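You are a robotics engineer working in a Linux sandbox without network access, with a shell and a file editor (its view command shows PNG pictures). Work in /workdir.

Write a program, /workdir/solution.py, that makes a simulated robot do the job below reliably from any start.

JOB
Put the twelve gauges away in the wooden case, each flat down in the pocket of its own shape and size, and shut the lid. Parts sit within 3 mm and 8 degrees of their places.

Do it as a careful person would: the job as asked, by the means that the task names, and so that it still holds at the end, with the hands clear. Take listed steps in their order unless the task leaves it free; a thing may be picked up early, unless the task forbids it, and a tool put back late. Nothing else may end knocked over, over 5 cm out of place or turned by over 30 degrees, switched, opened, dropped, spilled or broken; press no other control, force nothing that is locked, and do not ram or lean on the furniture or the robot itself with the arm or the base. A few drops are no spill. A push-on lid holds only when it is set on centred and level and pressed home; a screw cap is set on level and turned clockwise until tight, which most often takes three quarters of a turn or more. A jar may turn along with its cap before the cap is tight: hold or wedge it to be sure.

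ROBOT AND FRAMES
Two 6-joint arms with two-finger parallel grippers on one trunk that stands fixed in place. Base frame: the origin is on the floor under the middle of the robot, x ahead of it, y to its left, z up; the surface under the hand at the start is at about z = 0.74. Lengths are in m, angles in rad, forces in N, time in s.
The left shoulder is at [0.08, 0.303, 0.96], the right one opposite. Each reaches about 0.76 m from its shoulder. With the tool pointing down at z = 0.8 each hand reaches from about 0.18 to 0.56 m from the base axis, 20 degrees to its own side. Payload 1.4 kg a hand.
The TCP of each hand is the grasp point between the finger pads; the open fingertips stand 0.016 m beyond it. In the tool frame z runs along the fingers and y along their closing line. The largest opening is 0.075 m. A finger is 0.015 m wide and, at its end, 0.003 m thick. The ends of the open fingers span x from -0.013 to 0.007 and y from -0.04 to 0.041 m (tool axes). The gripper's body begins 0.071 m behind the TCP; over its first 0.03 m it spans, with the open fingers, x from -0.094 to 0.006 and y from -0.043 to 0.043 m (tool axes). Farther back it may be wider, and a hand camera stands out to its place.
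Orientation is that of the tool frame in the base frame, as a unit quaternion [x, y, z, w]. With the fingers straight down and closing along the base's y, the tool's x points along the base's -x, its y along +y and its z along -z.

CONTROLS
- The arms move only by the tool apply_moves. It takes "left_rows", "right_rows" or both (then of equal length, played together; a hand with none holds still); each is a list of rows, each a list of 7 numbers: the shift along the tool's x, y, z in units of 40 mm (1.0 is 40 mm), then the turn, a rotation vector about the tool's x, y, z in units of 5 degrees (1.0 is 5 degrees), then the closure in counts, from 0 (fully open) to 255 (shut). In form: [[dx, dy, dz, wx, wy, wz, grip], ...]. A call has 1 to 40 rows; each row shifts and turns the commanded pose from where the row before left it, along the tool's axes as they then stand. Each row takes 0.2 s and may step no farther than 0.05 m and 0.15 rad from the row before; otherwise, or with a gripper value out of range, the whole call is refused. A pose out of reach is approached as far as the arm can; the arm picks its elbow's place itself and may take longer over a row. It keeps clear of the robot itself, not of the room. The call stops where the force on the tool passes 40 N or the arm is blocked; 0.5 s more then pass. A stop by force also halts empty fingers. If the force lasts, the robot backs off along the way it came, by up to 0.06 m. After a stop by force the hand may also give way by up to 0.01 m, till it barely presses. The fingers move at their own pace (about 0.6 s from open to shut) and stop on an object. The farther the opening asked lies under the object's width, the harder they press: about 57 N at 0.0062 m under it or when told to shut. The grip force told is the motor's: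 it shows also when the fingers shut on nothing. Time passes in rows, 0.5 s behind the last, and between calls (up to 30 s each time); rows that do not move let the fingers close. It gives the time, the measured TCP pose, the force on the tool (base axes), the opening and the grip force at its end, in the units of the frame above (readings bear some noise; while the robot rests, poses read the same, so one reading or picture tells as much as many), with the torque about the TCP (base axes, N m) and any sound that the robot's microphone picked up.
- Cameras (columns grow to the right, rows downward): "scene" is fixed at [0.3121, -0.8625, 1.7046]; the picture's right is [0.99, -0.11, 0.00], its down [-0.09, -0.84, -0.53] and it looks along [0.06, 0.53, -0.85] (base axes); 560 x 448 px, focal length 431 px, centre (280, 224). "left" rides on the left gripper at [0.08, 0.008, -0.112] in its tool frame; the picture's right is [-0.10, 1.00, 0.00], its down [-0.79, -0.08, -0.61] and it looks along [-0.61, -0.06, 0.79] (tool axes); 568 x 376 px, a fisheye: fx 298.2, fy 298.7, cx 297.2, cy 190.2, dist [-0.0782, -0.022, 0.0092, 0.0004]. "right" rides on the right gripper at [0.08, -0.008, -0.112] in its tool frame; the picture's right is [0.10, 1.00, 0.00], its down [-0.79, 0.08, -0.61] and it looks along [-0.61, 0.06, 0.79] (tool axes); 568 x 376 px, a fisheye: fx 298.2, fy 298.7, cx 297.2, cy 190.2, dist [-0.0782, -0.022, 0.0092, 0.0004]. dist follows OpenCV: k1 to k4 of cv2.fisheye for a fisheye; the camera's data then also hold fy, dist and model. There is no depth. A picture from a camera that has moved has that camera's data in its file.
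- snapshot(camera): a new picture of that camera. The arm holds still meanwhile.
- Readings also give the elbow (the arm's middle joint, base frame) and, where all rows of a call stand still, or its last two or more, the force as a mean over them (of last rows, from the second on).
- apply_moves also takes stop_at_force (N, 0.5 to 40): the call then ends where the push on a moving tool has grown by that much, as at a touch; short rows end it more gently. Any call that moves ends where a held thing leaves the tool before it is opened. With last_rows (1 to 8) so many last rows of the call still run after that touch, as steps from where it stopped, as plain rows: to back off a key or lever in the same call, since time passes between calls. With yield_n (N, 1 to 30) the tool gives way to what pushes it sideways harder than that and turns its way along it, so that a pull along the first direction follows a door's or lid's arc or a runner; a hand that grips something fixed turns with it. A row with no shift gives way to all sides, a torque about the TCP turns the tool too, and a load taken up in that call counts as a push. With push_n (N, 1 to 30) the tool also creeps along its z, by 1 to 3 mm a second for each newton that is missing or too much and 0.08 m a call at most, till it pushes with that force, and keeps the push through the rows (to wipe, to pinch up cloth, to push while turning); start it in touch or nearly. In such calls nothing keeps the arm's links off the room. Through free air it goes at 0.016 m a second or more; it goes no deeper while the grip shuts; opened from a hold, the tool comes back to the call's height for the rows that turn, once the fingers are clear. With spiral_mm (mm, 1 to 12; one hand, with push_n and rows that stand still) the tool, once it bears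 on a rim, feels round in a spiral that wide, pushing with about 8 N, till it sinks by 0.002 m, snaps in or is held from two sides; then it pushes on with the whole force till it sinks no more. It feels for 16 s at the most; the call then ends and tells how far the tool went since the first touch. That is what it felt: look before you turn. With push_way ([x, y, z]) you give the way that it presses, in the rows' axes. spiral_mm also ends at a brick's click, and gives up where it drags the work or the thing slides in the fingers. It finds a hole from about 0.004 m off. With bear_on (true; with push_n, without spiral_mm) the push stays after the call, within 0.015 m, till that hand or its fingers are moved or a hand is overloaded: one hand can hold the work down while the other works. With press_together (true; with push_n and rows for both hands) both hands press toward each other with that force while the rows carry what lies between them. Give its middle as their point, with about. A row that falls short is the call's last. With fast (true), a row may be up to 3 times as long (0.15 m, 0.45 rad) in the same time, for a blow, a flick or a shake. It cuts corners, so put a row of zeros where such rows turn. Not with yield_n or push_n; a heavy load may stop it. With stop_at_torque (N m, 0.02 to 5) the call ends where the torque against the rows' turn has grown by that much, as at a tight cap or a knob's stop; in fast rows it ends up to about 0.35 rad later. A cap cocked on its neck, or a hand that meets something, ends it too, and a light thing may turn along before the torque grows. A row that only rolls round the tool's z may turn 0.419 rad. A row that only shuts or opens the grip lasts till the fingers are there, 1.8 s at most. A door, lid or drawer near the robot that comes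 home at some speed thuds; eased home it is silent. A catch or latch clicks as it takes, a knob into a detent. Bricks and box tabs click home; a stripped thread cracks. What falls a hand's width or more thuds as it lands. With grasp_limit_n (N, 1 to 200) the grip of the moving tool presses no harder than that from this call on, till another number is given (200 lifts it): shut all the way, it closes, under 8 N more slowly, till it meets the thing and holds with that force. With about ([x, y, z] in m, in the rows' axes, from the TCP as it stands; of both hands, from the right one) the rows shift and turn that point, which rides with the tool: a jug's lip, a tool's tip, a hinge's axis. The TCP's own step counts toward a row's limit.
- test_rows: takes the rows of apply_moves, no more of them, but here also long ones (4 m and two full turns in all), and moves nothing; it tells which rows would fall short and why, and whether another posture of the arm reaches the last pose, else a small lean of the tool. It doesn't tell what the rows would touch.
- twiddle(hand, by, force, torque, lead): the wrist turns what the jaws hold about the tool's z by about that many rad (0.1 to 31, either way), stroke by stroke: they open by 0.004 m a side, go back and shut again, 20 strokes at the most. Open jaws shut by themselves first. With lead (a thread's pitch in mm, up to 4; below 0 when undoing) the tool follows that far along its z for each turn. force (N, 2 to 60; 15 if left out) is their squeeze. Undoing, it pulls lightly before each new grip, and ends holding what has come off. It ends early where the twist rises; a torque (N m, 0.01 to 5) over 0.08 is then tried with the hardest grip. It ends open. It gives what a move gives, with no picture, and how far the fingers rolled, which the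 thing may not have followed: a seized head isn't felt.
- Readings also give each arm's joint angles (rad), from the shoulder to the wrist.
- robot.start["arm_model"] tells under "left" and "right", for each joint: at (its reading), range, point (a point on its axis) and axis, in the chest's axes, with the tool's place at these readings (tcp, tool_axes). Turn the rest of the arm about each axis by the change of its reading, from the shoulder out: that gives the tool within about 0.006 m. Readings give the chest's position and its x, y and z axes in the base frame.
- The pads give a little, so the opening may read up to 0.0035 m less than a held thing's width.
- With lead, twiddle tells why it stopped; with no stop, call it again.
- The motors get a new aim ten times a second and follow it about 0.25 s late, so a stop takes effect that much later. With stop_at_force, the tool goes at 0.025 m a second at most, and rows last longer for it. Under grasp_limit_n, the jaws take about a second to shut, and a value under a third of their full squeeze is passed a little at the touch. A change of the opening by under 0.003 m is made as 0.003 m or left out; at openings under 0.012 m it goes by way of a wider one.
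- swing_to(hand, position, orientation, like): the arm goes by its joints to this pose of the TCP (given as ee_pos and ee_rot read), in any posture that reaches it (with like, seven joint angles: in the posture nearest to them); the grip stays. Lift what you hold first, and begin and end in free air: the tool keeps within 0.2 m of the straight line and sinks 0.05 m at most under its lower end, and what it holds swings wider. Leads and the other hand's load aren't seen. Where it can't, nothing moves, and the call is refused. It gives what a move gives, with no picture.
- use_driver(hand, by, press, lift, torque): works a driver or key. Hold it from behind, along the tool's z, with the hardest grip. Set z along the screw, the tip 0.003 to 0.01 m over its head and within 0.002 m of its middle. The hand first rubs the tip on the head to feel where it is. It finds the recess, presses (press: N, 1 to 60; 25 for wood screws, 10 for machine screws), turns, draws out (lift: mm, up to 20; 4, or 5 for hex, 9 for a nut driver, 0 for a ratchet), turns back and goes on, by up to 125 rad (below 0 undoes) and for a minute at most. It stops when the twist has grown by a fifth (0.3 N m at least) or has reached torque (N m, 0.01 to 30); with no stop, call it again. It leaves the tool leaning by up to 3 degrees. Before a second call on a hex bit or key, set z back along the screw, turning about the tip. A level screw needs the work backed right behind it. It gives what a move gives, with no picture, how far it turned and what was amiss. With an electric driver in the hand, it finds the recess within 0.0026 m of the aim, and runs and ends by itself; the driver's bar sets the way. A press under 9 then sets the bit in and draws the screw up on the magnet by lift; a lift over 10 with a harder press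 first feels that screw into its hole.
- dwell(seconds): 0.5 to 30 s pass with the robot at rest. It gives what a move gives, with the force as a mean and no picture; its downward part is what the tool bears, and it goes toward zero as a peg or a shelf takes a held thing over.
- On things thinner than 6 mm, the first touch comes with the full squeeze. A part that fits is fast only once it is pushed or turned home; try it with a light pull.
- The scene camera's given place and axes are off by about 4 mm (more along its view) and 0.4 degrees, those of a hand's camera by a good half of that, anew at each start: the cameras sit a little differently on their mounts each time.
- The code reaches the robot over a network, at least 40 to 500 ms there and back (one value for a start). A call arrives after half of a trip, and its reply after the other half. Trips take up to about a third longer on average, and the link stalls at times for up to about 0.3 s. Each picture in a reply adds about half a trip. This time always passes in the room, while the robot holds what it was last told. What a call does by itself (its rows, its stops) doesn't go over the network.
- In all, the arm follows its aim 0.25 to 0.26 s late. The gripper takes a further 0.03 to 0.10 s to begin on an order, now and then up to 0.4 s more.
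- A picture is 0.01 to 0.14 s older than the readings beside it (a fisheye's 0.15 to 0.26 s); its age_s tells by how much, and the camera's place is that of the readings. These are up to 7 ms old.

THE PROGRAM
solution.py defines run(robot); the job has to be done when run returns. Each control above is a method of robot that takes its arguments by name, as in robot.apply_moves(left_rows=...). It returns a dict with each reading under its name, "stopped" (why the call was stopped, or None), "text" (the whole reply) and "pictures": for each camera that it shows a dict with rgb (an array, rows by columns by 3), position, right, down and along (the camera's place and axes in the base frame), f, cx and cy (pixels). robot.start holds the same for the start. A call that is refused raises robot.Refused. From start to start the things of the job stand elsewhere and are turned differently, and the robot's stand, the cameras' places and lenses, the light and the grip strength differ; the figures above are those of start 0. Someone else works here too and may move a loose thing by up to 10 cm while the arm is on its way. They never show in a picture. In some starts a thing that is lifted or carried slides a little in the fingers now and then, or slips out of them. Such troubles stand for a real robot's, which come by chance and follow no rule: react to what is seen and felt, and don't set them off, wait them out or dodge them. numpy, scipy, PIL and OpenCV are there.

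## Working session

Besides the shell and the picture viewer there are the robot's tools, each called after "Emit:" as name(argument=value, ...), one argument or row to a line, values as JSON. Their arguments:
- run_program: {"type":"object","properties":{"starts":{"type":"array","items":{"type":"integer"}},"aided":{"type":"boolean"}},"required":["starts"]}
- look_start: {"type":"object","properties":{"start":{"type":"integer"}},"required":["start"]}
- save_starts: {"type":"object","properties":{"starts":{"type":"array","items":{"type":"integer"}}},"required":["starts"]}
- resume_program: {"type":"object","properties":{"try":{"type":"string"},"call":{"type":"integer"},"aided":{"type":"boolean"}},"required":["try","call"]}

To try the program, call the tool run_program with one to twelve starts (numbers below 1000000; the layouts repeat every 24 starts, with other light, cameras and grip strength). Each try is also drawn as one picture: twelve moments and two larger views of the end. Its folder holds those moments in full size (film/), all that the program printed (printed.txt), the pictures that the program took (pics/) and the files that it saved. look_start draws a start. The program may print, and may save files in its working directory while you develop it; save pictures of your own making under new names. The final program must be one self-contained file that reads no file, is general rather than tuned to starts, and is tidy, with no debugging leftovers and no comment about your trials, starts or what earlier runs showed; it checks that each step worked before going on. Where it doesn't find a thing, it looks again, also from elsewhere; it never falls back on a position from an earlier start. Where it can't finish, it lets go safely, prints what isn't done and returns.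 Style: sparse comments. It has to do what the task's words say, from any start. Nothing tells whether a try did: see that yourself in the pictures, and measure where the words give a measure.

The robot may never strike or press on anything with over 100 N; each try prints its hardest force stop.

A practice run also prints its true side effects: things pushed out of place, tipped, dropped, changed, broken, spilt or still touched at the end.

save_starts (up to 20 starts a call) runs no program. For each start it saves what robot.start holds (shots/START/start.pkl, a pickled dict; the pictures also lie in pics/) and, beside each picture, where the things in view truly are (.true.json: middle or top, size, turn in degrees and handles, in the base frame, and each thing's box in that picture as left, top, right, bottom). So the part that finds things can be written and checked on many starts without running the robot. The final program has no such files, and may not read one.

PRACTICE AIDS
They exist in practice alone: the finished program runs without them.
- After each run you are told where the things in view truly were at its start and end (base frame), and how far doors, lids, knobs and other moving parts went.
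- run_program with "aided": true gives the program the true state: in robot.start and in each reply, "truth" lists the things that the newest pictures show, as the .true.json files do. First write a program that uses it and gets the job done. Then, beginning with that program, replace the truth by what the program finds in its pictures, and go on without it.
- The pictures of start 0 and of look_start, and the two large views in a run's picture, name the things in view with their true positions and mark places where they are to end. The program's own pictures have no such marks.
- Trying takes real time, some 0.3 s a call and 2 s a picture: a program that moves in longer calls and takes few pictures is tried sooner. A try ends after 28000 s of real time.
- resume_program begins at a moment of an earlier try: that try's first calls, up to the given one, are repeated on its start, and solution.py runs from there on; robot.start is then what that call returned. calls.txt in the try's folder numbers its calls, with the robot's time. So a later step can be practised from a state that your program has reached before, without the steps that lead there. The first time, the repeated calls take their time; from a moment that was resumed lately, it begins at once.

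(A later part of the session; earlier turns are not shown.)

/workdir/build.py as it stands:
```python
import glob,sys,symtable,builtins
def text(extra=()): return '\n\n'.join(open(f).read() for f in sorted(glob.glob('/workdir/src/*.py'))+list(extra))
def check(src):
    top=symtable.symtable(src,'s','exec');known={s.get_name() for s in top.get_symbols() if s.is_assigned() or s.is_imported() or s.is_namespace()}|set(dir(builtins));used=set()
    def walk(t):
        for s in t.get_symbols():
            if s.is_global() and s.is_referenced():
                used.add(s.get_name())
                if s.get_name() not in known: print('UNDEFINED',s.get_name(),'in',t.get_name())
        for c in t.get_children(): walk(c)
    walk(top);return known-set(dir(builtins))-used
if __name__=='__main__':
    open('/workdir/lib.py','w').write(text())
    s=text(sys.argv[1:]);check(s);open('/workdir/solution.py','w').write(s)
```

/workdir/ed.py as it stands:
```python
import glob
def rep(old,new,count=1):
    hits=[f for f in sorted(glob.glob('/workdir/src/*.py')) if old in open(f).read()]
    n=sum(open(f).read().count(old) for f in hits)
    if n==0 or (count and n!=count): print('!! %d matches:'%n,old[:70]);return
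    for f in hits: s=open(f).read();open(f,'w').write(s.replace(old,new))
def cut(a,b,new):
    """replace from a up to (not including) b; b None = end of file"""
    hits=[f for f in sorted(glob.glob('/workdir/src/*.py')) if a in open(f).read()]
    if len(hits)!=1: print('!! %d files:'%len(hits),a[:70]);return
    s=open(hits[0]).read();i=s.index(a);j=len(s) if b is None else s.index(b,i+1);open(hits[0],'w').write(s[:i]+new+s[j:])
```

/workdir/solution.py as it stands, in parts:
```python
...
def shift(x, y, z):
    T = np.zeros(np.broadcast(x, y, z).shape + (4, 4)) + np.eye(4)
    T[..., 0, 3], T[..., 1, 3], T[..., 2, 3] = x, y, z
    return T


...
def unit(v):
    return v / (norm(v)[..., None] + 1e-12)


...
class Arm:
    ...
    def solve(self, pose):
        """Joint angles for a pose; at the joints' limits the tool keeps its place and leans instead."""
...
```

```bash
cd /workdir && python3 final.py && sed -n 1,480p solution.py
```

```text
unused {'TO_FELT', 'run'}
2607 lines; long: [(1601, 125)]
"""Put twelve gauges into their pockets in the wooden case and shut the lid."""

import contextlib
import copy
import functools
import itertools
from dataclasses import dataclass

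import cv2
import numpy as np
from scipy.optimize import least_squares, linear_sum_assignment
from scipy.sparse.csgraph import dijkstra
from scipy.spatial.transform import Rotation

RANDOM = np.random.default_rng(0)


class Trouble(Exception):
    """A step did not work out; the caller may look again and retry."""


# ---------------------------------------------------------------- frames

def rot(axis, angle):
    angle = np.asarray(angle, float)
    i, j = (axis + 1) % 3, (axis + 2) % 3
    T = np.zeros(angle.shape + (4, 4))
    T[..., axis, axis] = T[..., 3, 3] = 1
    T[..., i, i] = T[..., j, j] = np.cos(angle)
    T[..., j, i] = np.sin(angle)
    T[..., i, j] = -T[..., j, i]
    return T


def shift(x, y, z):
    T = np.zeros(np.broadcast(x, y, z).shape + (4, 4)) + np.eye(4)
    T[..., 0, 3], T[..., 1, 3], T[..., 2, 3] = x, y, z
    return T


def up(height):
    return shift(0, 0, height)


def flat(x, y, z, yaw):
    return shift(x, y, z) @ rot(2, yaw)


def inv(T):
    out = np.zeros_like(T)
    out[..., :3, :3] = np.swapaxes(T[..., :3, :3], -1, -2)
    out[..., :3, 3:] = -out[..., :3, :3] @ T[..., :3, 3:]
    out[..., 3, 3] = 1
    return out


def carry(T, points):
    return points @ np.swapaxes(T[..., :3, :3], -1, -2) + T[..., None, :3, 3]


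def from_vector(v):
    T = shift(*v[:3])
    T[:3, :3] = cv2.Rodrigues(np.array(v[3:], float))[0]
    return T


def to_vector(T):
    return np.concatenate([T[..., :3, 3], Rotation.from_matrix(T[..., :3, :3]).as_rotvec()], -1)


def yaw_of(T):
    return np.arctan2(T[..., 1, 0], T[..., 0, 0])


def lean_of(T):
    return np.arccos(np.clip(np.abs(T[..., 2, 2]), 0, 1))


def wrap(angle, period=2 * np.pi):
    return (angle + period / 2) % period - period / 2


def norm(v):
    return np.sqrt(np.sum(np.square(v), -1))


def unit(v):
    return v / (norm(v)[..., None] + 1e-12)


def corners(low, high):
    return np.array(list(itertools.product(*zip(low, high))))


def rectangle(length, width):
    return np.array([[-1, -1], [1, -1], [1, 1], [-1, 1]]) * [length / 2, width / 2]


def polygon(radius, count, phase=0.0):
    angles = phase + np.arange(count) * 2 * np.pi / count
    return radius * np.c_[np.cos(angles), np.sin(angles)]


def normals_of(outline):
    return unit(np.roll(outline, -1, 0) - outline)[:, ::-1] * [1, -1]


def inset(outline, points):
    """How far points lie inside a convex outline."""
    normals = normals_of(outline)
    return np.min(np.sum(outline * normals, 1) - points[..., :2] @ normals.T, -1)


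# ---------------------------------------------------------------- the things

TABLE = 0.74
RIM = TABLE + 0.032
INSERT = -0.003
POCKET_DEPTH = 0.009
PLAY = 0.001
BEVEL = 0.0002
CASE_BOX = (-0.165, -0.105, -0.032), (0.165, 0.105, 0.0)
LID_BOX = (-0.165, -0.212, 0.0), (0.165, -0.002, 0.040)
TAB_BOX = (-0.025, -0.229, 0.011), (0.025, -0.212, 0.017)
LID_OPEN = np.radians(112)


def lid_frame(angle):
    return shift(0, 0.107, 0) @ rot(0, -np.asarray(angle))


@dataclass(frozen=True, eq=False)
class Gauge:
    """Its frame lies in the middle of its foot; `turns` counts the ways it fits its pocket."""
    name: str
    shape: str
    finish: str
    outline: np.ndarray
    height: float
    pocket: tuple
    turns: int
    bore: float = 0.0
    balance: float = 0.0

    @property
    def round(self):
        return self.shape in ("ring", "ball")

    @property
    def radius(self):
        return norm(self.outline).max()

    @property
    def box(self):
        return (*self.outline.min(0), 0.0), (*self.outline.max(0), self.height)

    @property
    def weight(self):
        area = cv2.contourArea(self.outline.astype(np.float32)) - np.pi * self.bore ** 2
        volume = area * self.height * {"ball": 0.67, "vee": 0.87}.get(self.shape, 1)
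        return 9.81 * volume * (3900 if self.finish == "white" else 7900)

    @property
    def depth(self):
        return 0.245 * self.height if self.shape == "ball" else POCKET_DEPTH

    @property
    def seat(self):
        return shift(*self.pocket, INSERT - self.depth)

    def middle(self, pose):
        return (pose @ up(self.height / 2))[..., :3, 3]


def block(name, length, pocket):
    return Gauge(name + " gauge block", "prism", "steel", rectangle(length, 0.024), 0.024, pocket, 2)


def ring(name, outer, inner, pocket):
    return Gauge(name + " ring gauge", "ring", "black", polygon(outer / 2, 24), 0.024, pocket, 24, inner / 2)


def ball(name, finish, size, pocket):
    return Gauge(name + " master sphere", "ball", finish, polygon(size / 2, 24), size, pocket, 24)


WEDGE = np.array([[-0.026, -0.012], [0.026, -0.012], [0.002, 0.012], [-0.026, 0.012]])
GAUGES = (
    block("long", 0.058, (-0.108, -0.068)),
    block("medium", 0.04267, (-0.022, -0.068)),
    block("short", 0.032, (0.045, -0.068)),
    Gauge("vee block", "vee", "black", rectangle(0.044, 0.032), 0.028, (0.116, -0.064), 2),
    ring("large", 0.058, 0.04267, (-0.112, -0.005)),
    ring("medium", 0.047, 0.030, (-0.026, -0.005)),
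    ring("small", 0.036, 0.020, (0.046, -0.005)),
    Gauge("hexagon gauge", "prism", "steel", polygon(0.02078, 6, np.pi / 6), 0.024, (0.116, 0.0), 6),
    Gauge("angle gauge", "prism", "brass", WEDGE, 0.024, (0.116, 0.066), 1, balance=-0.007),
    ball("large", "white", 0.04267, (-0.112, 0.068)),
    ball("medium", "steel", 0.035, (-0.036, 0.068)),
    ball("small", "brass", 0.028, (0.036, 0.068)),
)
REST = Gauge("sphere rest", "prism", "black", rectangle(0.17, 0.044), 0.012, None, 2)


# ---------------------------------------------------------------- kinematics

SIDES = {"left": 1, "right": -1}
UPPER_ARM, FOREARM, ELBOW_BEND, WRIST = 0.264, 0.25224, 0.24018, 0.0739
WRIST_TO_TCP = np.array([0.044, 0.0, 0.1664])
JOINT_LOW = np.array([-1.7, -0.8, 0.52, -1.47, -1.42, -1.99])
JOINT_HIGH = np.array([1.7, 1.95, 2.75, 1.47, 1.42, 1.99])
JOINT_SLACK = np.array([0.2, 0.05, 0.08, 0.035, 0.07, 0.035])
JOINT_STOPS = np.array([[-2.0, -1.2, 0.26, -1.53, -1.53, -2.053], [2.0, 2.05, 2.9, 1.53, 1.53, 2.053]])
PARKED = {side: np.array([0.35 * side, -0.35, 1.95, 1.25, 0.0, 0.0]) for side in SIDES.values()}
WIDE = 0.075
PINCH = np.array([-0.001, 0.0, 0.008])
FINGERTIP = np.array([[-0.011, 0.0, 0.015], [0.006, 0.0, 0.015]])


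def shoulder(side):
    return np.array([0.06, 0.3 * side, 0.96])


def links(side, q):
    """Frames of the upper arm, forearm, wrist and tool."""
    upper = flat(*shoulder(side), q[..., 0]) @ shift(0.02, 0, 0) @ rot(1, q[..., 1])
    fore = upper @ up(UPPER_ARM) @ rot(1, q[..., 2] - ELBOW_BEND)
    wrist = fore @ up(FOREARM) @ rot(1, q[..., 3] + ELBOW_BEND)
    tool = wrist @ up(WRIST) @ rot(0, q[..., 4]) @ rot(2, q[..., 5]) @ shift(*WRIST_TO_TCP)
    return upper, fore, wrist, tool


def forward(side, q):
    return links(side, np.asarray(q))[3]


def inverse(side, T):
    """Joint angles for tool poses; a pose out of reach gives an elbow beyond its limit."""
    w = T[..., :3, 3] - T[..., :3, :3] @ WRIST_TO_TCP - shoulder(side)
    swing = np.arctan2(w[..., 1], w[..., 0])
    R = rot(2, -swing) @ T
    pitch = np.arctan2(R[..., 0, 2], R[..., 2, 2]) % (2 * np.pi)
    out = norm(w[..., :2]) - 0.02 - WRIST * np.sin(pitch)
    rise = w[..., 2] - WRIST * np.cos(pitch)
    cosine = (out ** 2 + rise ** 2 - UPPER_ARM ** 2 - FOREARM ** 2) / (2 * UPPER_ARM * FOREARM)
    bend = np.arccos(np.clip(cosine, -1, 1))
    lift = np.arctan2(out, rise) - np.arctan2(FOREARM * np.sin(bend), UPPER_ARM + FOREARM * np.cos(bend))
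    elbow = bend + ELBOW_BEND
    return np.stack([swing, lift, elbow, pitch - lift - elbow, -np.arcsin(np.clip(R[..., 1, 2], -1, 1)),
                     np.arctan2(R[..., 1, 0], R[..., 1, 1])], -1)


def aim(yaw, tilt, bank=0.0):
    """Tool pose about its pinch point: fingers down, then tilted toward `yaw` and banked sideways."""
    return rot(2, yaw) @ rot(0, bank) @ rot(1, np.pi - np.asarray(tilt)) @ shift(*-PINCH)


def grid(*axes):
    return [a.ravel() for a in np.meshgrid(*axes, indexing="ij")]


# ---------------------------------------------------------------- clearance

LINK_BALLS = (
    np.array([[0, 0, 0.13, 0.045], [0, 0, 0.2, 0.047], [0, 0, 0.264, 0.055]]),
    np.array([[-0.05, 0, 0.05, 0.05], [-0.036, 0, 0.105, 0.043], [-0.024, 0, 0.155, 0.042],
              [-0.012, 0, 0.205, 0.044]]),
    np.array([[0, 0, 0, 0.046], [-0.07, 0, 0.072, 0.049], [0, 0, 0.06, 0.04]]),
)
HAND_BALLS = np.array([
    [-0.044, 0, -0.125, 0.038], [-0.074, 0.026, -0.082, 0.029], [-0.074, -0.026, -0.082, 0.029],
    [-0.014, 0.026, -0.082, 0.029], [-0.014, -0.026, -0.082, 0.029], [0.008, 0, -0.122, 0.014],
    [0.032, 0, -0.121, 0.014], [0.056, 0, -0.12, 0.014], [0.086, 0, -0.12, 0.021]])
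# x, distance from the pad, z, radius
FINGER_BALLS = np.array([
    [0.002, 0.001, 0.0125, 0.0035], [0.003, 0.002, 0.0, 0.0035], [-0.01, 0.002, 0.0, 0.0035],
    [0.002, 0.004, -0.015, 0.006], [-0.02, 0.004, -0.015, 0.006], [-0.001, 0.008, -0.032, 0.01],
    [-0.03, 0.006, -0.032, 0.01], [-0.005, 0.012, -0.055, 0.017], [-0.031, 0.012, -0.057, 0.016],
    [-0.057, 0.011, -0.059, 0.016], [-0.083, 0.01, -0.062, 0.016]])
TRUNK_BOXES = (((-0.08, -0.435, 0.785), (0.168, 0.435, 0.848)), ((-0.08, -0.04, 0.8), (0.01, 0.04, 1.8)),
               ((0.01, 0.25, 0.8), (0.125, 0.35, 1.01)), ((0.01, -0.35, 0.8), (0.125, -0.25, 1.01)))


def arm_balls(side, q, opening, load=None):
    """Centres and radii of balls that cover the arm and what it holds."""
    fingers = [(FINGER_BALLS + [0, opening / 2, 0, 0]) * [1, s, 1, 1] for s in (1, -1)]
    groups = LINK_BALLS + (np.vstack([HAND_BALLS, *fingers] + ([] if load is None else [load])),)
    centres = [carry(frame, group[:, :3]) for frame, group in zip(links(side, q), groups)]
    return np.concatenate(centres, -2), np.concatenate([group[:, 3] for group in groups])


def load_balls(gauge, in_hand):
    if gauge.shape == "ball":
        return np.c_[carry(in_hand, np.array([[0, 0, gauge.radius]])), gauge.radius]
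    outline = gauge.outline[::3] if gauge.round else gauge.outline
    points = np.c_[outline - 0.006 * unit(outline), np.full(len(outline), 0.008)]
    return np.c_[carry(in_hand, points), np.full(len(points), 0.008)]


@dataclass
class Solid:
    """A box, or the upright cylinder inside it."""
    frame: np.ndarray
    box: tuple
    round: bool = False

    def distance(self, points):
        low, high = np.array(self.box)
        local = np.abs(carry(inv(self.frame), points.reshape(-1, 3)) - (low + high) / 2).T
        if self.round:
            local[0], local[1] = np.hypot(local[0], local[1]), -1
        gap = local - (high - low)[:, None] / 2
        outside = np.sqrt(np.sum(np.maximum(gap, 0) ** 2, 0))
        return (outside + np.minimum(gap.max(0), 0)).reshape(points.shape[:-1])

    def corners(self):
        return carry(self.frame, corners(*self.box))


@dataclass
class Walls:
    outline: np.ndarray

    def distance(self, points):
        return inset(self.outline, points)


def case_solids(case, lid_angle):
    lid = case @ lid_frame(lid_angle)
    return [Solid(case, CASE_BOX), Solid(lid, LID_BOX), Solid(lid, TAB_BOX)]


TRUNK = [Solid(np.eye(4), box) for box in TRUNK_BOXES]


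class Space:
    """What one arm has to keep clear of."""

    def __init__(self, arm, solids, opening, load=None, other_q=None):
        self.side, self.error, self.solids, self.opening, self.load = arm.side, arm.usual_error, solids, opening, load
        self.other_arm = arm_balls(-arm.side, PARKED[-arm.side] if other_q is None else other_q, WIDE)

    def gaps(self, q):
        """Distances of the arm from the table and from everything else."""
        centres, radii = arm_balls(self.side, q, self.opening, self.load)
        others, sizes = self.other_arm
        squares = np.sum(centres ** 2, -1)[..., None] + np.sum(others ** 2, -1) - 2 * centres @ others.T
        nearest = np.min([solid.distance(centres) for solid in self.solids]
                         + [(np.sqrt(np.abs(squares)) - sizes).min(2) - 0.025], 0)
        # The robot guards its own body by the joints' readings, not by their true angles.
        as_read = arm_balls(self.side, q - self.error, self.opening, self.load)[0]
        nearest[:, 3:] = np.min([nearest[:, 3:], TRUNK[0].distance(as_read[:, 3:]) - 0.005]
                                + [solid.distance(centres[:, 3:]) for solid in TRUNK], 0)
        own = norm(centres[:, 10:, None] - centres[:, None, :6]) - radii[:6]
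        nearest[:, 10:] = np.minimum(nearest[:, 10:], own.min(2) + 0.012)
        return (centres[..., 2] - radii).min(1) - TABLE, (nearest - radii).min(1)

    def clearance(self, q):
        return np.minimum(*self.gaps(q))

    def headroom(self, q):
        """Clearance for travel, which keeps well above whatever lies on the table."""
        table, rest = self.gaps(q)
        return np.minimum(0.38 * table, rest)


# ---------------------------------------------------------------- estimation

# Mean and spread, in mrad, of the terms by which a joint's true angle differs from its reading.
JOINT_ERRORS = {
    "offset": ((0, 0, 0, 0, 0, 0), (15, 10, 25, 40, 35, 25)),
    "sag": ((0, 1, 4.5, 8, 18, 20), (1, 0.7, 3, 4, 10, 10)),
    "backlash": ((-2.6, -1.1, -1, -1, -1, -1.4), (0.7, 0.7, 0.7, 0.7, 0.7, 0.7)),
    "ripple": ((0, 0, 0, 0, 0, 0), (3.5, 4, 5, 5, 4, 5)),
}
LINK_MASSES = ((1.47, (0, 0, 0.132)), (0.98, (0, 0, 0.126)), (0.87, (0, 0, 0.064)), (0.7, (-0.04, 0, -0.09)))


def adjoint(T):
    R = T[:3, :3]
    return np.block([[R, np.cross(T[:3, 3], R.T).T], [np.zeros((3, 3)), R]])


def gravity_torque(q):
    frames = links(1, q[..., None, :] + 1e-5 * np.eye(7, 6))
    energy = sum(mass * frame[..., 2, :] @ (*at, 1) for (mass, at), frame in zip(LINK_MASSES, frames))
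    return 9.81e5 * (energy[..., 6:] - energy[..., :6])


def on_table(position, turn, height=0.0):
    return np.array([position, position, height, 0, 0, turn])


class Belief:
    """Kalman filter over the poses of things and cameras and the reading errors of the joints."""

    def __init__(self):
        self.slot, self.value, self.parent = {}, {}, {}
        self.reading, self.heading, self.force = {}, {}, {}
        self.P = np.zeros((0, 0))
        for hand in SIDES:
            self.heading[hand], self.force[hand] = np.zeros(6), np.zeros(3)
            for term, (mean, spread) in JOINT_ERRORS.items():
                self.put((hand, term), np.array(mean) / 1000, np.array(spread) / 1000)

    def put(self, name, value, spread, parent=None):
        if name not in self.slot:
            self.slot[name] = slice(len(self.P), len(self.P) + 6)
            self.P = np.pad(self.P, (0, 6))
        self.value[name], self.parent[name] = value, parent
        self.P[self.slot[name]] = self.P[:, self.slot[name]] = 0
        self.loosen(name, spread)

    def loosen(self, name, spread):
        self.P[self.slot[name], self.slot[name]] += np.diag(np.square(spread)) if np.ndim(spread) == 1 else spread

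    def read(self, hand, q):
        step = np.abs(q - self.reading.get(hand, q))
        self.reading[hand] = q
        kept = np.exp(-step / 0.4 - np.minimum(5 * step, 0.03))
        slot = self.slot[hand, "ripple"]
        self.value[hand, "ripple"] *= kept
        self.P[slot] *= kept[:, None]
        self.P[:, slot] *= kept
        self.loosen((hand, "ripple"), np.sqrt(1 - kept ** 2) * JOINT_ERRORS["ripple"][1] / 1000)

    def exerted(self, hand, q):
        """Joint torques that go into the force which the tool is meant to exert."""
        work = forward(SIDES[hand], q[..., None, :] + 1e-5 * np.eye(7, 6))[..., :3, 3] @ self.force[hand]
        return 1e5 * (work[..., :6] - work[..., 6:])

    def factors(self, hand, q, heading):
        return {"offset": 1, "sag": gravity_torque(q) - self.exerted(hand, q), "backlash": heading, "ripple": 1}

    def error(self, hand, q, heading=0):
        return sum(self.value[hand, term] * factor for term, factor in self.factors(hand, q, heading).items())

    def joints(self, hand):
        return self.reading[hand] + self.error(hand, self.reading[hand], self.heading[hand])

    def pose(self, name):
        if name is None:
            return np.eye(4)
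        if name in SIDES:
            return forward(SIDES[name], self.joints(name))
        return self.pose(self.parent[name]) @ self.value[name]

    def twists(self, name):
        """How a frame moves in the room with each entry of the state."""
        J = np.zeros((6, len(self.P)))
        if name in SIDES:
            nudged = forward(SIDES[name], self.joints(name) + 1e-6 * np.eye(6))
            screws = to_vector(nudged @ inv(self.pose(name))).T / 1e-6
            for term, factor in self.factors(name, self.reading[name], self.heading[name]).items():
                J[:, self.slot[name, term]] = screws * factor
        elif name is not None:
            J = self.twists(self.parent[name])
            J[:, self.slot[name]] = adjoint(self.pose(name))
        return J

    def relative(self, name, viewer):
        T = self.pose(name)
        return inv(self.pose(viewer)) @ T, adjoint(inv(T)) @ (self.twists(name) - self.twists(viewer))

    def attach(self, name, parent):
        T, H = self.relative(name, parent)
        change = np.eye(len(self.P))
        change[self.slot[name]] = H
        self.P = change @ self.P @ change.T
        self.value[name], self.parent[name] = T, parent

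    def correct(self, H, surprise, noise):
        gain = np.linalg.solve(H @ self.P @ H.T + noise, H @ self.P).T
        step = gain @ surprise
        self.P -= gain @ H @ self.P
        self.P = (self.P + self.P.T) / 2
        for name, slot in self.slot.items():
            value = self.value[name]
            self.value[name] = value + step[slot] if value.ndim == 1 else value @ from_vector(step[slot])
```

```bash
cd /workdir && cat src/f_arm.py src/h_case.py
```

```text
# ---------------------------------------------------------------- moving an arm

ROW_UNITS = np.repeat([0.04, np.radians(5)], 3)
ROW_GRAIN = np.repeat([0.0001, 0.001], 3)
FRICTION = np.array([0.006, 0.0075, 0.011, 0.0055, 0.0096, 0.007])
LOAD_FRICTION = np.array([0, 0.0015, 0, 0, 0, 0])
DROOP = np.array([0, 0.0004, 0.0006, 0, 0, 0])
STIFFNESS = np.array([80, 80, 80, 10, 10, 10])
RUN_UP = np.array([0.01, 0.015, 0.015, 0.02, 0.022, 0.02])
WRIST_LEAD = np.array([0, 0, 0, 1.0, 1.0, 1.0])
USUAL_TORQUE = gravity_torque(np.array([0, 0.7, 1.3, 0.9, 0, 0]))
MARGIN = 0.025


def joint_line(a, b, step=0.025):
    return np.linspace(a, b, int(np.max(np.abs(b - a) * [1, 1, 1, 0.6, 0.5, 0.3]) / step) + 2)


def between(marks, values, at):
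    return np.stack([np.interp(at, marks, column) for column in values.T], -1)


def effort(side, a, b):
    reach = norm(forward(side, a)[..., :3, 3] - forward(side, b)[..., :3, 3])
    return reach + 0.12 * norm(a - b)


def waypoints(side, ends, count):
    """Joint angles worth passing through: just off either end, raised above them, and at random between."""
    poses = forward(side, ends)
    exits = [move for d in (0.025, 0.05, 0.09, 0.15) for move in (up(d) @ poses, poses @ up(-d))]
    folded = np.array([PARKED[side], [0, -0.6, 1.7, 1.2, 0, 0], [0, -0.3, 1.3, 1.3, 0, 0], [0, 0.1, 0.9, 1.3, 0, 0]])
    lifted = [end + share * (folded - end) * [0, 1, 1, 1, 1, 0] for end in ends for share in (0.3, 0.6, 1)]
    mixed = ends[0] + RANDOM.uniform(-0.3, 1.3, (count, 1)).clip(0, 1) * (ends[1] - ends[0])
    mixed += RANDOM.random((count, 1)) ** 2 * (RANDOM.choice(folded, count) - mixed) * [0, 1, 1, 1, 1, 0]
    mixed += RANDOM.normal(0, 1, (count, 6)) * RANDOM.uniform(0.03, 0.4, (count, 1))
    return np.vstack([inverse(side, np.vstack(exits)), *lifted, mixed])


def find_path(space, limits, start, goal):
    """A short chain of free joint-space lines; the margin narrows only toward its two ends."""
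    side, ends = space.side, np.array([start, goal])
    places, room = forward(side, ends)[:, :3, 3], np.minimum(space.headroom(ends), MARGIN)
    room = room - 0.3 * np.abs(room) - 0.0005

    def free(a, b, margin):
        q = joint_line(a, b)
        away = np.maximum(norm(forward(side, q)[:, None, :3, 3] - places) - 0.02, 0)
        return np.all(space.headroom(q) >= np.minimum(margin, (room + 6 * margin * away).min(1)))

    if free(start, goal, MARGIN):
        return ends[1:]
    for count, margin in ((40, MARGIN), (150, MARGIN / 2), (300, MARGIN / 4)):
        nodes = np.clip(waypoints(side, ends, count), *limits)
        nodes = np.vstack([ends, nodes[space.headroom(nodes) > max(room.min(), 0.004)]])
        costs = effort(side, nodes[:, None], nodes[None]) + 0.03 + 6 * np.maximum(MARGIN - space.headroom(nodes), 0)
        checked = set()
        for _ in range(count + 100):
            before = dijkstra(costs, indices=0, return_predecessors=True)[1]
            if before[1] < 0:
                break
            chain = [1]
            while chain[0]:
                chain.insert(0, before[chain[0]])
            for a, b in sorted(zip(chain, chain[1:]), key=min):
                if (a, b) not in checked and not free(nodes[a], nodes[b], margin):
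                    costs[:, [a, b]] += 0.15
                    costs[a, b] = costs[b, a] = np.inf
                    break
                checked.add((a, b))
            else:
                return nodes[chain[1:]]
    raise Trouble("no free way for the arm")


class Arm:
    """Takes true joint angles and allows for reading errors, friction and the slow wrist."""

    def __init__(self, robot, name, belief):
        self.robot, self.name, self.side, self.belief = robot, name, SIDES[name], belief
        self.camera = name + " camera"
        self.note(robot.start)
        self.wanted, self.command = self.reading, forward(self.side, self.reading)
        self.asked_opening, self.run_up = self.opening, None

    def note(self, reply):
        T = shift(*reply[self.name + "_ee_pos"])
        T[:3, :3] = Rotation.from_quat(reply[self.name + "_ee_rot"]).as_matrix()
        self.belief.read(self.name, inverse(self.side, T))
        self.opening = reply[self.name + "_opening"]

    @property
    def reading(self):
        return self.belief.reading[self.name]

    @property
    def q(self):
        return self.belief.joints(self.name)

    @property
    def pose(self):
        return self.belief.pose(self.name)

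    @property
    def aimed(self):
        """Where the last move should have ended, by what is known now."""
        return forward(self.side, self.q + self.wanted - self.reading)

    @property
    def usual_error(self):
        value = self.belief.value
        return value[self.name, "offset"] + value[self.name, "sag"] * USUAL_TORQUE

    @property
    def limits(self):
        return JOINT_LOW + np.maximum(self.usual_error, -0.04), JOINT_HIGH + np.minimum(self.usual_error, 0.04)

    def reaches(self, q, slack=0.0):
        low, high = self.limits
        return np.all((q > low - slack) & (q < high + slack), -1)

    def solve(self, pose):
        """Joint angles for a pose; at the joints' limits the tool keeps its place and leans instead."""
        if np.ndim(pose) > 2:
            return np.array([self.solve(one) for one in pose])
        low, high = self.limits + np.outer([-1, 1], JOINT_SLACK)
        q = inverse(self.side, pose)
        if self.reaches(q, JOINT_SLACK):
            return q
        nearest = least_squares(lambda q: to_vector(inv(pose) @ forward(self.side, q)) * np.repeat([1000, 25], 3),
                                np.clip(q, low, high), bounds=(low, high), max_nfev=25)
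        if norm(nearest.fun) > 6:
            raise Trouble("out of reach")
        return nearest.x

    def send(self, commands):
        """Play commanded joint angles as rows, which the robot takes in steps of 0.1 mm."""
        commands = np.vstack([inverse(self.side, self.command), np.clip(commands, *JOINT_STOPS)])
        poses = forward(self.side, commands)
        steps = to_vector(inv(poses[:-1]) @ poses[1:])
        counts = np.maximum(norm(steps[:, :3]) / 0.048, norm(steps[:, 3:]) / 0.144).astype(int) + 1
        rows, grip = [], round(np.clip(255 * (1 - self.asked_opening / WIDE), 0, 255))
        for pose in forward(self.side, between(np.r_[0, np.cumsum(counts)], commands, np.arange(counts.sum()) + 1)):
            step = np.round(to_vector(inv(self.command) @ pose) / ROW_GRAIN) * ROW_GRAIN
            self.command = self.command @ from_vector(step)
            rows.append([*(step / ROW_UNITS).tolist(), grip])
        for first in range(0, len(rows), 40):
            reply = self.robot.apply_moves(**{self.name + "_rows": rows[first:first + 40]})
            self.note(reply)
            if reply["stopped"] or "out of reach" in reply["text"]:
                self.hold_here()
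                raise Trouble(reply["stopped"] or "out of reach")

    def settle(self):
        for _ in range(8):
            before = forward(self.side, self.reading)
            self.note(self.robot.dwell(seconds=0.5))
            log('    settle', norm((forward(self.side, self.reading) - before)[:3, 3]).round(4) * 1e3)
            if norm((forward(self.side, self.reading) - before)[:3, 3]) < 0.0005:
                return

    def hold_here(self):
        """Let the arm rest where it is, which also makes its commanded pose known."""
        self.wanted = q = self.reading
        self.command, s = forward(self.side, q), -self.side
        like = [s * q[0], q[1], 0.0, q[2], q[3], s * q[4] + np.pi / 2, s * q[5]]
        with contextlib.suppress(self.robot.Refused):
            self.note(self.robot.swing_to(
                hand=self.name, position=self.command[:3, 3].tolist(), like=[float(angle) for angle in like],
                orientation=Rotation.from_matrix(self.command[:3, :3]).as_quat().tolist()))

    def commands(self, path, pace, space=None, heading=None):
        """Commands that take the arm along a path of joint angles, gently at its ends and where space is tight."""
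        dense = np.vstack([joint_line(a, b, 0.05) for a, b in zip(path, path[1:])])
        if space:
            gaps = space.clearance(dense)
            pace = np.clip(np.minimum(gaps[:-1], gaps[1:]) / 0.07, 0.15, pace)
        poses = forward(self.side, dense)
        steps = to_vector(inv(poses[:-1]) @ poses[1:])
        lengths = np.max([norm(steps[:, :3]) / 0.042, norm(steps[:, 3:]) / 0.125,
                          np.abs(np.diff(dense, axis=0)).max(1) / 0.16], 0)
        durations = np.maximum(lengths / np.maximum(pace, 0.25), norm(steps[:, :3]) / 0.042 / pace)
        marks = np.r_[0, np.cumsum(durations + 1e-9)]
        count = int(marks[-1] + min(marks[-1], 2.5)) + 1
        speeds = np.minimum(np.minimum(np.arange(count) + 1, 0.8 * (count - np.arange(count))), 3)
        rows = between(marks, dense, np.r_[0, np.cumsum(speeds)] * marks[-1] / speeds.sum())
        moves = np.diff(rows, axis=0)
        headings = [self.belief.heading[self.name]]
        for move in moves:
            headings.append(np.where(np.abs(move) > 0.0005 / count, np.sign(move), headings[-1]))
        headings = np.array(headings[1:] if heading is None else [heading] * count)
        wanted = rows[1:] - self.belief.error(self.name, rows[1:] - self.q + self.reading, headings)
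        torques = gravity_torque(wanted)
        commands = wanted + headings * (FRICTION + LOAD_FRICTION * np.abs(torques)) - DROOP * torques
        commands += self.belief.exerted(self.name, wanted) / STIFFNESS
        self.belief.heading[self.name], self.wanted = headings[-1], wanted[-1]
        return np.vstack([commands + WRIST_LEAD * moves, commands[-1]])

    def follow(self, path, pace=1.0):
        self.send(self.commands([self.q, *path], pace))

    def slide(self, goal, pace=0.3):
        start = self.pose
        turn = to_vector(inv(start) @ goal) * [0, 0, 0, 1, 1, 1]
        self.follow(self.solve([shift(*(u * (goal - start)[:3, 3])) @ start @ from_vector(u * turn)
                                for u in np.arange(1, 7) / 6]), pace)

    def approach(self, goal, away, beyond=0.0, pace=0.03):
        """Come to a pose with a run-up on every joint, so that friction acts alike each time."""
        offsets = np.r_[1, 0.003 / norm(away), 0, -beyond / 2 / norm(away), -beyond / norm(away)]
        q = self.solve(shift(*np.outer(away, offsets)) @ goal)
        if self.run_up is None:
            self.run_up = np.where(q[2] - q[1] < -1e-4, -1, 1)
        way = self.run_up
        q[0] -= way * np.maximum(RUN_UP - way * (q[1] - q[0]), 0)
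        lifted = self.solve(shift(*unit(away) * max(unit(away) @ (away + (goal - self.pose)[:3, 3]) - 0.006, 0)) @ self.pose)
        self.send(np.vstack([self.commands([self.q, lifted, q[0]], 0.25), self.commands(q, pace, heading=way)]))

    def push_on(self, move):
        """Carry the command further, whether or not the tool has kept up with it."""
        step = self.solve(move @ self.pose) - self.solve(self.pose)
        self.wanted = self.wanted + step
        self.send(inverse(self.side, self.command) + np.outer(np.arange(1, 8).clip(0, 5) / 5, step))

    def travel(self, space, goal, pace=1.0):
        self.run_up = None
        log('    ends', space.clearance(np.array([self.q, goal])) * 1e3)
        self.send(self.commands([self.q, *find_path(space, self.limits, self.q, goal)], pace, space))

    def exert(self, force=(0, 0, 0)):
        self.belief.force[self.name] = np.array(force, float)

    def jaws(self, opening):
        self.asked_opening = min(opening, WIDE)
        for _ in range(2):
            with contextlib.suppress(Trouble):
                return self.send([inverse(self.side, self.command)] * 2)
# ---------------------------------------------------------------- the lid

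LID_STAYS, LID_FALLS = np.radians([45, 27])


def lid_holds():
    """Tool poses on the lid, a row for each place and closing line: pinching the tab or the frame, or pressing."""
    angles = np.radians(np.arange(-180, 180, 5))
    rails = [(x, -0.197) for x in (-0.15, -0.09, 0.09, 0.15)] + [(x, -0.15) for x in (-0.153, 0.153)]
    holds = [(flat(0, y, z, s * np.pi / 2), 0.05) for y, z in ((-0.2235, 0.014), (-0.229, 0.0165)) for s in (1, -1)]
    holds += [(shift(x, y, 0.02) @ rot(0, s * np.pi / 2), 0.04) for x, y in rails for s in (1, -1)]
    holds += [(flat(x, -0.195, 0.058, yaw), 0.0) for x in (-0.14, 0, 0.14) for yaw in np.arange(8) * np.pi / 4]
    frames, widths = (np.array(column) for column in zip(*holds))
    slant_costs = np.where(widths[:, None] > 0, 0, np.where(np.abs(angles) < 0.9, 1 + angles ** 2, np.inf))
    return frames[:, None] @ aim(0, angles), widths, slant_costs, frames[:, 1, 3] < -0.225


class Lid:
    def __init__(self, hands):
        self.hands, self.scene, self.belief = hands, hands.scene, hands.belief
        self.sure = True

    def plan(self, arm, angles, may_fall):
        """The hold that takes the lid farthest through the angles: its merit, its width and its poses on the lid."""
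        holds, widths, extra, shallow = lid_holds()
        layers, moves = [], np.arange(-2, 3)
        for angle in angles:
            tools = self.scene.case @ lid_frame(angle) @ holds
            costs = extra + pose_costs(arm, tools, tools @ up(-0.03), self.scene.solids(lid_angle=angle),
                                       WIDE * np.c_[widths > 0])
            costs[shallow] += 2 if angle > LID_STAYS else 50
            if angles[-1] > angles[0] or angle < LID_STAYS:
                costs[widths == 0] += 20 if may_fall else np.inf
            if layers:
                costs += np.min([np.roll(layers[-1], move, 1) + 0.3 * move ** 2 for move in moves], 0)
            layers.append(costs)
        counts = np.arange(len(angles))[:, None, None]
        merits = 20 * np.abs(angles[counts] - angles[0]) - np.array(layers) / (counts + 1)
        merits += RANDOM.uniform(0, 0 if self.sure else 3, (len(widths), 1))
        merits[0] = merits[(angles > LID_FALLS * may_fall) & (angles < LID_STAYS)] = -np.inf
        last, hold, spin = np.unravel_index(merits.argmax(), merits.shape)
        spins = [spin]
        for layer in layers[:last][::-1]:
            before = (spins[0] + moves) % layer.shape[1]
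            spins.insert(0, before[np.argmin(layer[hold, before] + 0.3 * moves ** 2)])
        return merits.max(), arm, widths[hold], holds[hold, spins]

    def measure(self, doubt):
        self.belief.loosen("case", on_table(0.004, 0.02))
        seen = False
        for camera in ("scene", self.hands.arm.name):
            seen |= self.scene.track_lid(self.scene.look(camera), 0.05 if seen else doubt)
        return seen

    def angle_at(self, tool, hold):
        """The lid's angle, going by the place of the tool that has hold of it."""
        reached, shut = (carry(T, PINCH[None])[0] for T in (inv(self.scene.case @ lid_frame(0)) @ tool, hold))
        return np.angle(complex(*shut[1:]) / complex(*reached[1:]))

    def lead(self, arm, holds, end):
        case = self.scene.case
        path = arm.solve(case @ lid_frame(np.linspace(self.scene.lid_angle, end, len(holds))) @ holds)
        if end == 0 and len(path) > 5:
            arm.follow(path[1:-4], 0.25)
            path = path[-5:]
        arm.follow(path[1:], 0.25 if end else 0.07)
        for _ in range(1 + (end > 0)):
            arm.settle()
            further = np.clip(end - self.angle_at(arm.pose, holds[-1]), -0.12, 0.12)
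            log('  short', np.degrees(further), arm.opening)
            further = further if end else min(further - 0.025, 0)
            if abs(further) > 0.02:
                arm.follow([arm.solve(case @ lid_frame(further) @ inv(case @ lid_frame(0)) @ arm.aimed)], 0.06)

    def stroke(self, arm, width, angles, holds):
        scene = self.scene
        log('== lid', arm.name, np.degrees(angles[[0, -1]]), width, carry(holds[0], PINCH[None])[0] * 1e3)

        def first():
            return self.belief.pose("lid") @ holds[0]

        arm.asked_opening = WIDE * (width > 0)
        self.hands.go(arm, first() @ up(-0.04))
        picture = scene.look(arm.name)
        if not scene.track_lid(picture, 0.03 if self.sure else 0.8):
            scene.track_lid(picture, 2.0)
        if abs(scene.lid_angle - angles[0]) > 0.08:
            return
        self.sure = False
        try:
            self.hands.close_in(arm, first, -first()[:3, 2], scene.track_lid, GRASP_TOLERANCE * [1, 2, 1.3, 3, 2, 2])
            arm.jaws(0)
            if abs(arm.opening - width) > 0.006:
                raise Trouble("the grip has missed the lid")
            self.lead(arm, holds if width else up(-0.01) @ holds, angles[-1])
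            self.sure = abs(arm.opening - width) < 0.006
        finally:
            arm.hold_here()
            arm.jaws(WIDE * (width > 0))
            reached = min(self.angle_at(arm.pose, holds[-1]), LID_OPEN)
            self.belief.value["lid"] = lid_frame(reached * (reached > LID_FALLS))
            with contextlib.suppress(Trouble):
                arm.slide(arm.pose @ up(-0.04), 0.2)
            self.sure &= self.measure(0.1 if self.sure else 2.0) or self.measure(2.0)

    def swing(self, target, tolerance, may_fall=False):
        """Take the lid as near to an angle as the hands can; if it may fall, leave the last bit to its weight."""
        for _ in range(5):
            start = np.clip(self.scene.lid_angle, 0, LID_OPEN)
            if abs(start - target) < tolerance:
                return
            angles = np.linspace(start, target, int(abs(target - start) / 0.09) + 2)
            plans = [self.plan(arm, angles, may_fall) for arm in self.hands.arms]
            merit, arm, width, holds = max(plans, key=lambda plan: plan[0])
            if merit == -np.inf:
                return
            self.stroke(arm, width, angles[:len(holds)], holds)


# ---------------------------------------------------------------- sliding the case

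GYRATION = 0.13
CASE_WEIGHT, CASE_BALANCE = 13.0, (0.0, 0.02)
GRIP_LEVER = 0.04
WRIST_SPRING = 220.0


def displacement(a, b):
    return np.hypot(norm((a - b)[..., :2, 3]), GYRATION * wrap(yaw_of(a) - yaw_of(b)))


def halfway(a, b, share):
    return flat(*(a + share * (b - a))[:3, 3], yaw_of(a) + share * wrap(yaw_of(b) - yaw_of(a)))


def gap_to_case(cases, thing, pose):
    rim = carry(pose, loop(thing.outline, 0.01, 0.03)[:, :3])
    return Solid(np.eye(4), CASE_BOX).distance(carry(inv(cases), rim)).min(-1)


def dragged(case, goal, centre, handle):
    """Poses, a centimetre apart, through which a handle takes the case with no more twist than a grip bears."""
    lever = handle - centre
    twisting = np.array([lever[1], -lever[0], GYRATION])
    limit, twisting = GRIP_LEVER / norm(twisting), unit(twisting)
    poses = [case @ shift(*centre)]
    for _ in range(18):
        wanted = unit(to_vector(inv(poses[-1]) @ goal @ shift(*centre))[[0, 1, 5]] * [1, 1, GYRATION])
        twist = wanted @ twisting
        borne = np.clip(twist, -limit, limit)
        x, y, turn = 0.01 * (borne * twisting + np.sqrt(1 - borne ** 2) * unit(wanted - twist * twisting))
        poses.append(poses[-1] @ flat(x, y, 0, turn / GYRATION))
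    return np.array(poses) @ shift(*-centre)


class Slider:
    """Slides the open case, pinched between its outside and the wall of an empty pocket."""

    def __init__(self, hands):
        self.hands, self.scene, self.belief = hands, hands.scene, hands.belief
        self.failures = 0

    def handles(self):
        """The frame of each pinch, its width and its risk."""
        for gauge in self.scene.unseated:
            outline = pocket_outline(gauge)
            for corner, normal, length in zip(outline, normals_of(outline), norm(np.roll(outline, -1, 0) - outline)):
                width = np.abs(normal) @ CASE_BOX[1][:2] - normal @ corner
                if np.abs(normal).max() > 0.999 and normal[1] < 0.5 and width < 0.035:
                    middle = gauge.pocket + normal * (normal @ (corner - gauge.pocket) + width / 2)
                    yield flat(*middle, 0, np.arctan2(-normal[0], normal[1])), width, 2.0 * (length < 0.03)

    def fits(self, poses):
        """Whether the case may stand at these poses."""
        fine = inset(self.scene.table, carry(poses, corners(*CASE_BOX))).min(-1) > -0.03
        for gauge, pose in self.scene.lying.items():
            fine &= gap_to_case(poses, gauge, pose) > min(0.01, gap_to_case(self.scene.case, gauge, pose))
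        return fine

    def posture(self, frame, width, poses):
        """The cost, the arm and the tool's pose on the case that suit a stroke best."""
        yaw, tilt = grid([0, np.pi], np.arange(-4, 8) * 0.11)
        holds = frame @ aim(yaw, tilt)
        holds = up(-0.0105 - carry(holds, FINGERTIP)[..., 2].min(1)) @ holds
        costs = (tilt / 0.5) ** 2 + RANDOM.uniform(0, 3 * self.failures, (2, 1))
        for pose in poses[[0, len(poses) // 2, -1]]:
            solids = [Solid(up(-0.02) @ pose, CASE_BOX), *self.scene.solids(case=pose)[1:]]
            costs += [pose_costs(arm, pose @ holds, up(0.03) @ pose @ holds, solids, width + 0.016) / 3
                      for arm in self.hands.arms]
        side, index = np.unravel_index(costs.argmin(), costs.shape)
        return costs.min(), self.hands.arms[side], holds[index]

    def loads(self, handle):
        """How much of the weight the hand takes, how much is left on the table, and where that bears."""
        seated = list(self.scene.seated)
        lift = min(2 + 0.4 * sum(gauge.weight for gauge in seated), 8)
        weights = np.array([CASE_WEIGHT, -lift] + [gauge.weight for gauge in seated])
        places = raised([CASE_BALANCE, handle[:2, 3]] + [gauge.pocket for gauge in seated], 0)
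        return lift, weights.sum(), weights @ places / weights.sum()

    def plan(self, goal):
        scene, options = self.scene, []
        for frame, width, risk in self.handles():
            poses = dragged(scene.case, goal, self.loads(frame)[2], frame[:3, 3])
            gains = displacement(scene.case, goal) - displacement(poses, goal) - 0.002 * np.arange(len(poses))
            gains[1:] *= np.cumprod(self.fits(poses[1:]))
            for last in range(gains.argmax(), 0, -3):
                cost, arm, hold = self.posture(frame, width, poses[:last + 1])
                if cost < np.inf:
                    options.append((gains[last] * np.exp(-0.1 * (cost + risk)), arm, hold, width, poses[1:last + 1]))
        if not options:
            raise Trouble("the case cannot be slid any nearer to its goal")
        return max(options, key=lambda option: option[0])[1:]

    def drag(self, arm, tools, lift, weight):
        """Lead the tool through poses, pulling harder for as long as it lags."""
        force, width = 0.8 * weight * unit((tools[0] - arm.pose)[:3, 3] * [1, 1, 0]), arm.opening
        index = stops = 0
        for _ in range(len(tools) + 10):
            arm.exert(force + lift * UP)
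            try:
                arm.follow([arm.solve(tools[index])], 0.1)
            except Trouble:
                stops += 1
            lag = (tools[index] - arm.pose)[:3, 3] * [1, 1, 0]
            log('  drag', index, force, (tools[index] - arm.pose)[:3, 3] * 1e3, to_vector(inv(tools[index]) @ arm.pose)[3:] * 1e3, arm.opening)
            if stops > 3 or abs(arm.opening - width) > 0.004 or index == len(tools) - 1 and norm(lag) < 0.007:
                return
            force += WRIST_SPRING * lag * min(1, 0.012 / norm(lag))
            force *= min(1, 26 / norm(force))
            index = min(index + (norm(lag) < 0.02), len(tools) - 1)

    def stroke(self, goal):
        scene, hands = self.scene, self.hands
        arm, hold, width, path = self.plan(goal)
        path = inv(scene.case) @ path
        log('== slide', arm.name, carry(hold, PINCH[None])[0] * 1e3, '%.0f' % np.degrees(lean_of(hold)), len(path), 'expect', to_vector(path[-1])[[0, 1, 5]] * 1e3, 'goal', to_vector(inv(scene.case) @ goal)[[0, 1, 5]] * 1e3)
        self.failures += 1
        arm.asked_opening = width + 0.016
        hands.go(arm, up(0.035) @ scene.case @ hold)
        scene.look(arm.name)
        hands.close_in(arm, lambda: scene.case @ hold, UP, lambda picture: None)
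        arm.jaws(0)
        if abs(arm.opening - width) > 0.004:
            raise Trouble("the grip has missed the case")
        start, hold = scene.case, inv(scene.case) @ arm.pose
        try:
            self.drag(arm, start @ path @ hold, *self.loads(hold)[:2])
        finally:
            arm.exert()
            arm.hold_here()
            turned = rot(2, yaw_of(arm.pose @ inv(hold)))
            self.belief.value["case"] = shift(*(arm.pose - turned @ hold)[:2, 3], RIM) @ turned
            self.belief.loosen("case", on_table(0.01, 0.08))
            arm.jaws(width + 0.014)
            arm.slide(up(0.035) @ arm.pose, 0.2)
            for camera in ("scene", arm.name):
                scene.look(camera)
        log('  moved', to_vector(inv(start) @ scene.case)[[0, 1, 5]] * 1e3)
        if displacement(scene.case, goal) > displacement(start, goal) - 0.002:
            raise Trouble("the case has not come any nearer to its goal")
        self.failures = 0
```

```bash
cd /workdir && cat > e15.py <<'EOF'
from ed import *
rep("""        lifted = self.solve(shift(*unit(away) * max(unit(away) @ (away + (goal - self.pose)[:3, 3]) - 0.006, 0)) @ self.pose)
""","""        rise = max(unit(away) @ (away + (goal - self.pose)[:3, 3]) - 0.006, 0)
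        lifted = self.solve(shift(*unit(away) * rise) @ self.pose)
""")
EOF
python3 e15.py; python3 final.py; cp -r src src_ctx9a; cp solution.py solution_020.py; sed -n 1,30p mock.py | cut -c1-200
```

```text
unused {'run', 'TO_FELT'}
2608 lines; long: []
"""mock.py layouts... : planning-only runs (world = belief); logs in runs/mock_N"""
import os,sys,time,traceback,pickle;os.environ['OPENBLAS_NUM_THREADS']='1'
import build,ld
exec(compile(build.text(),'/workdir/lib.py','exec'));open('/workdir/lib.py','w').write(build.text())
cv2.setNumThreads(1);np.set_printoptions(linewidth=220,suppress=True,formatter={"float":lambda x:"%.0f"%x})
class W: pass
def log(*a): print('%6.1f'%W.t,*a,file=W.f,flush=True)
def report(S): return 'cpu %.0f'%(time.process_time()-W.c0)+''.join(' -'+g.name for g in S.unseated if g not in S.lying)
def true_offset(*a): return ''
def where(t):
    W.n+=1
    if W.n>8: raise SystemError('cut off')
    return str(t)+' @'+'>'.join(f.name for f in traceback.extract_tb(t.__traceback__)[1:])
def alltruth(i):
    T=ld.truth(i)
    for j in (i+24,i-24):
        if 0<=j<40:
            for k,t in ld.truth(j).items(): T.setdefault(k,t)
    return T
def setup(i):
    os.makedirs(f'runs/mock_{i:02d}',exist_ok=True);W.f=open(f'runs/mock_{i:02d}/log.txt','w');W.t=W.n=W.pics=0;W.c0=time.process_time();W.T=alltruth(i)
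    W.true={g:flat(*W.T[g.name]['centre'][:2],W.T[g.name]['centre'][2]-g.height/2,np.radians(W.T[g.name]['yaw'])*(not g.round)) for g in (*GAUGES,REST) if g.name in W.T}
    r=Mock(i);W.J=J=Job(r);J.scene.seated={g for g in GAUGES if g not in W.true}
    rg=np.random.default_rng(i)
    for h in SIDES: J.scene.belief.value[h,'offset']=rg.normal(0,1,6)*JOINT_ERRORS['offset'][1]/1000
    return J
class Mock:
    class Refused(Exception): pass
    def __init__(s,i): s.start=ld.start(i);s.r=dict(s.start,stopped=None,text='');s.cmd={};s.q={}
    def snapshot(s,camera): W.t+=.5;W.pics+=1;return s.start
```

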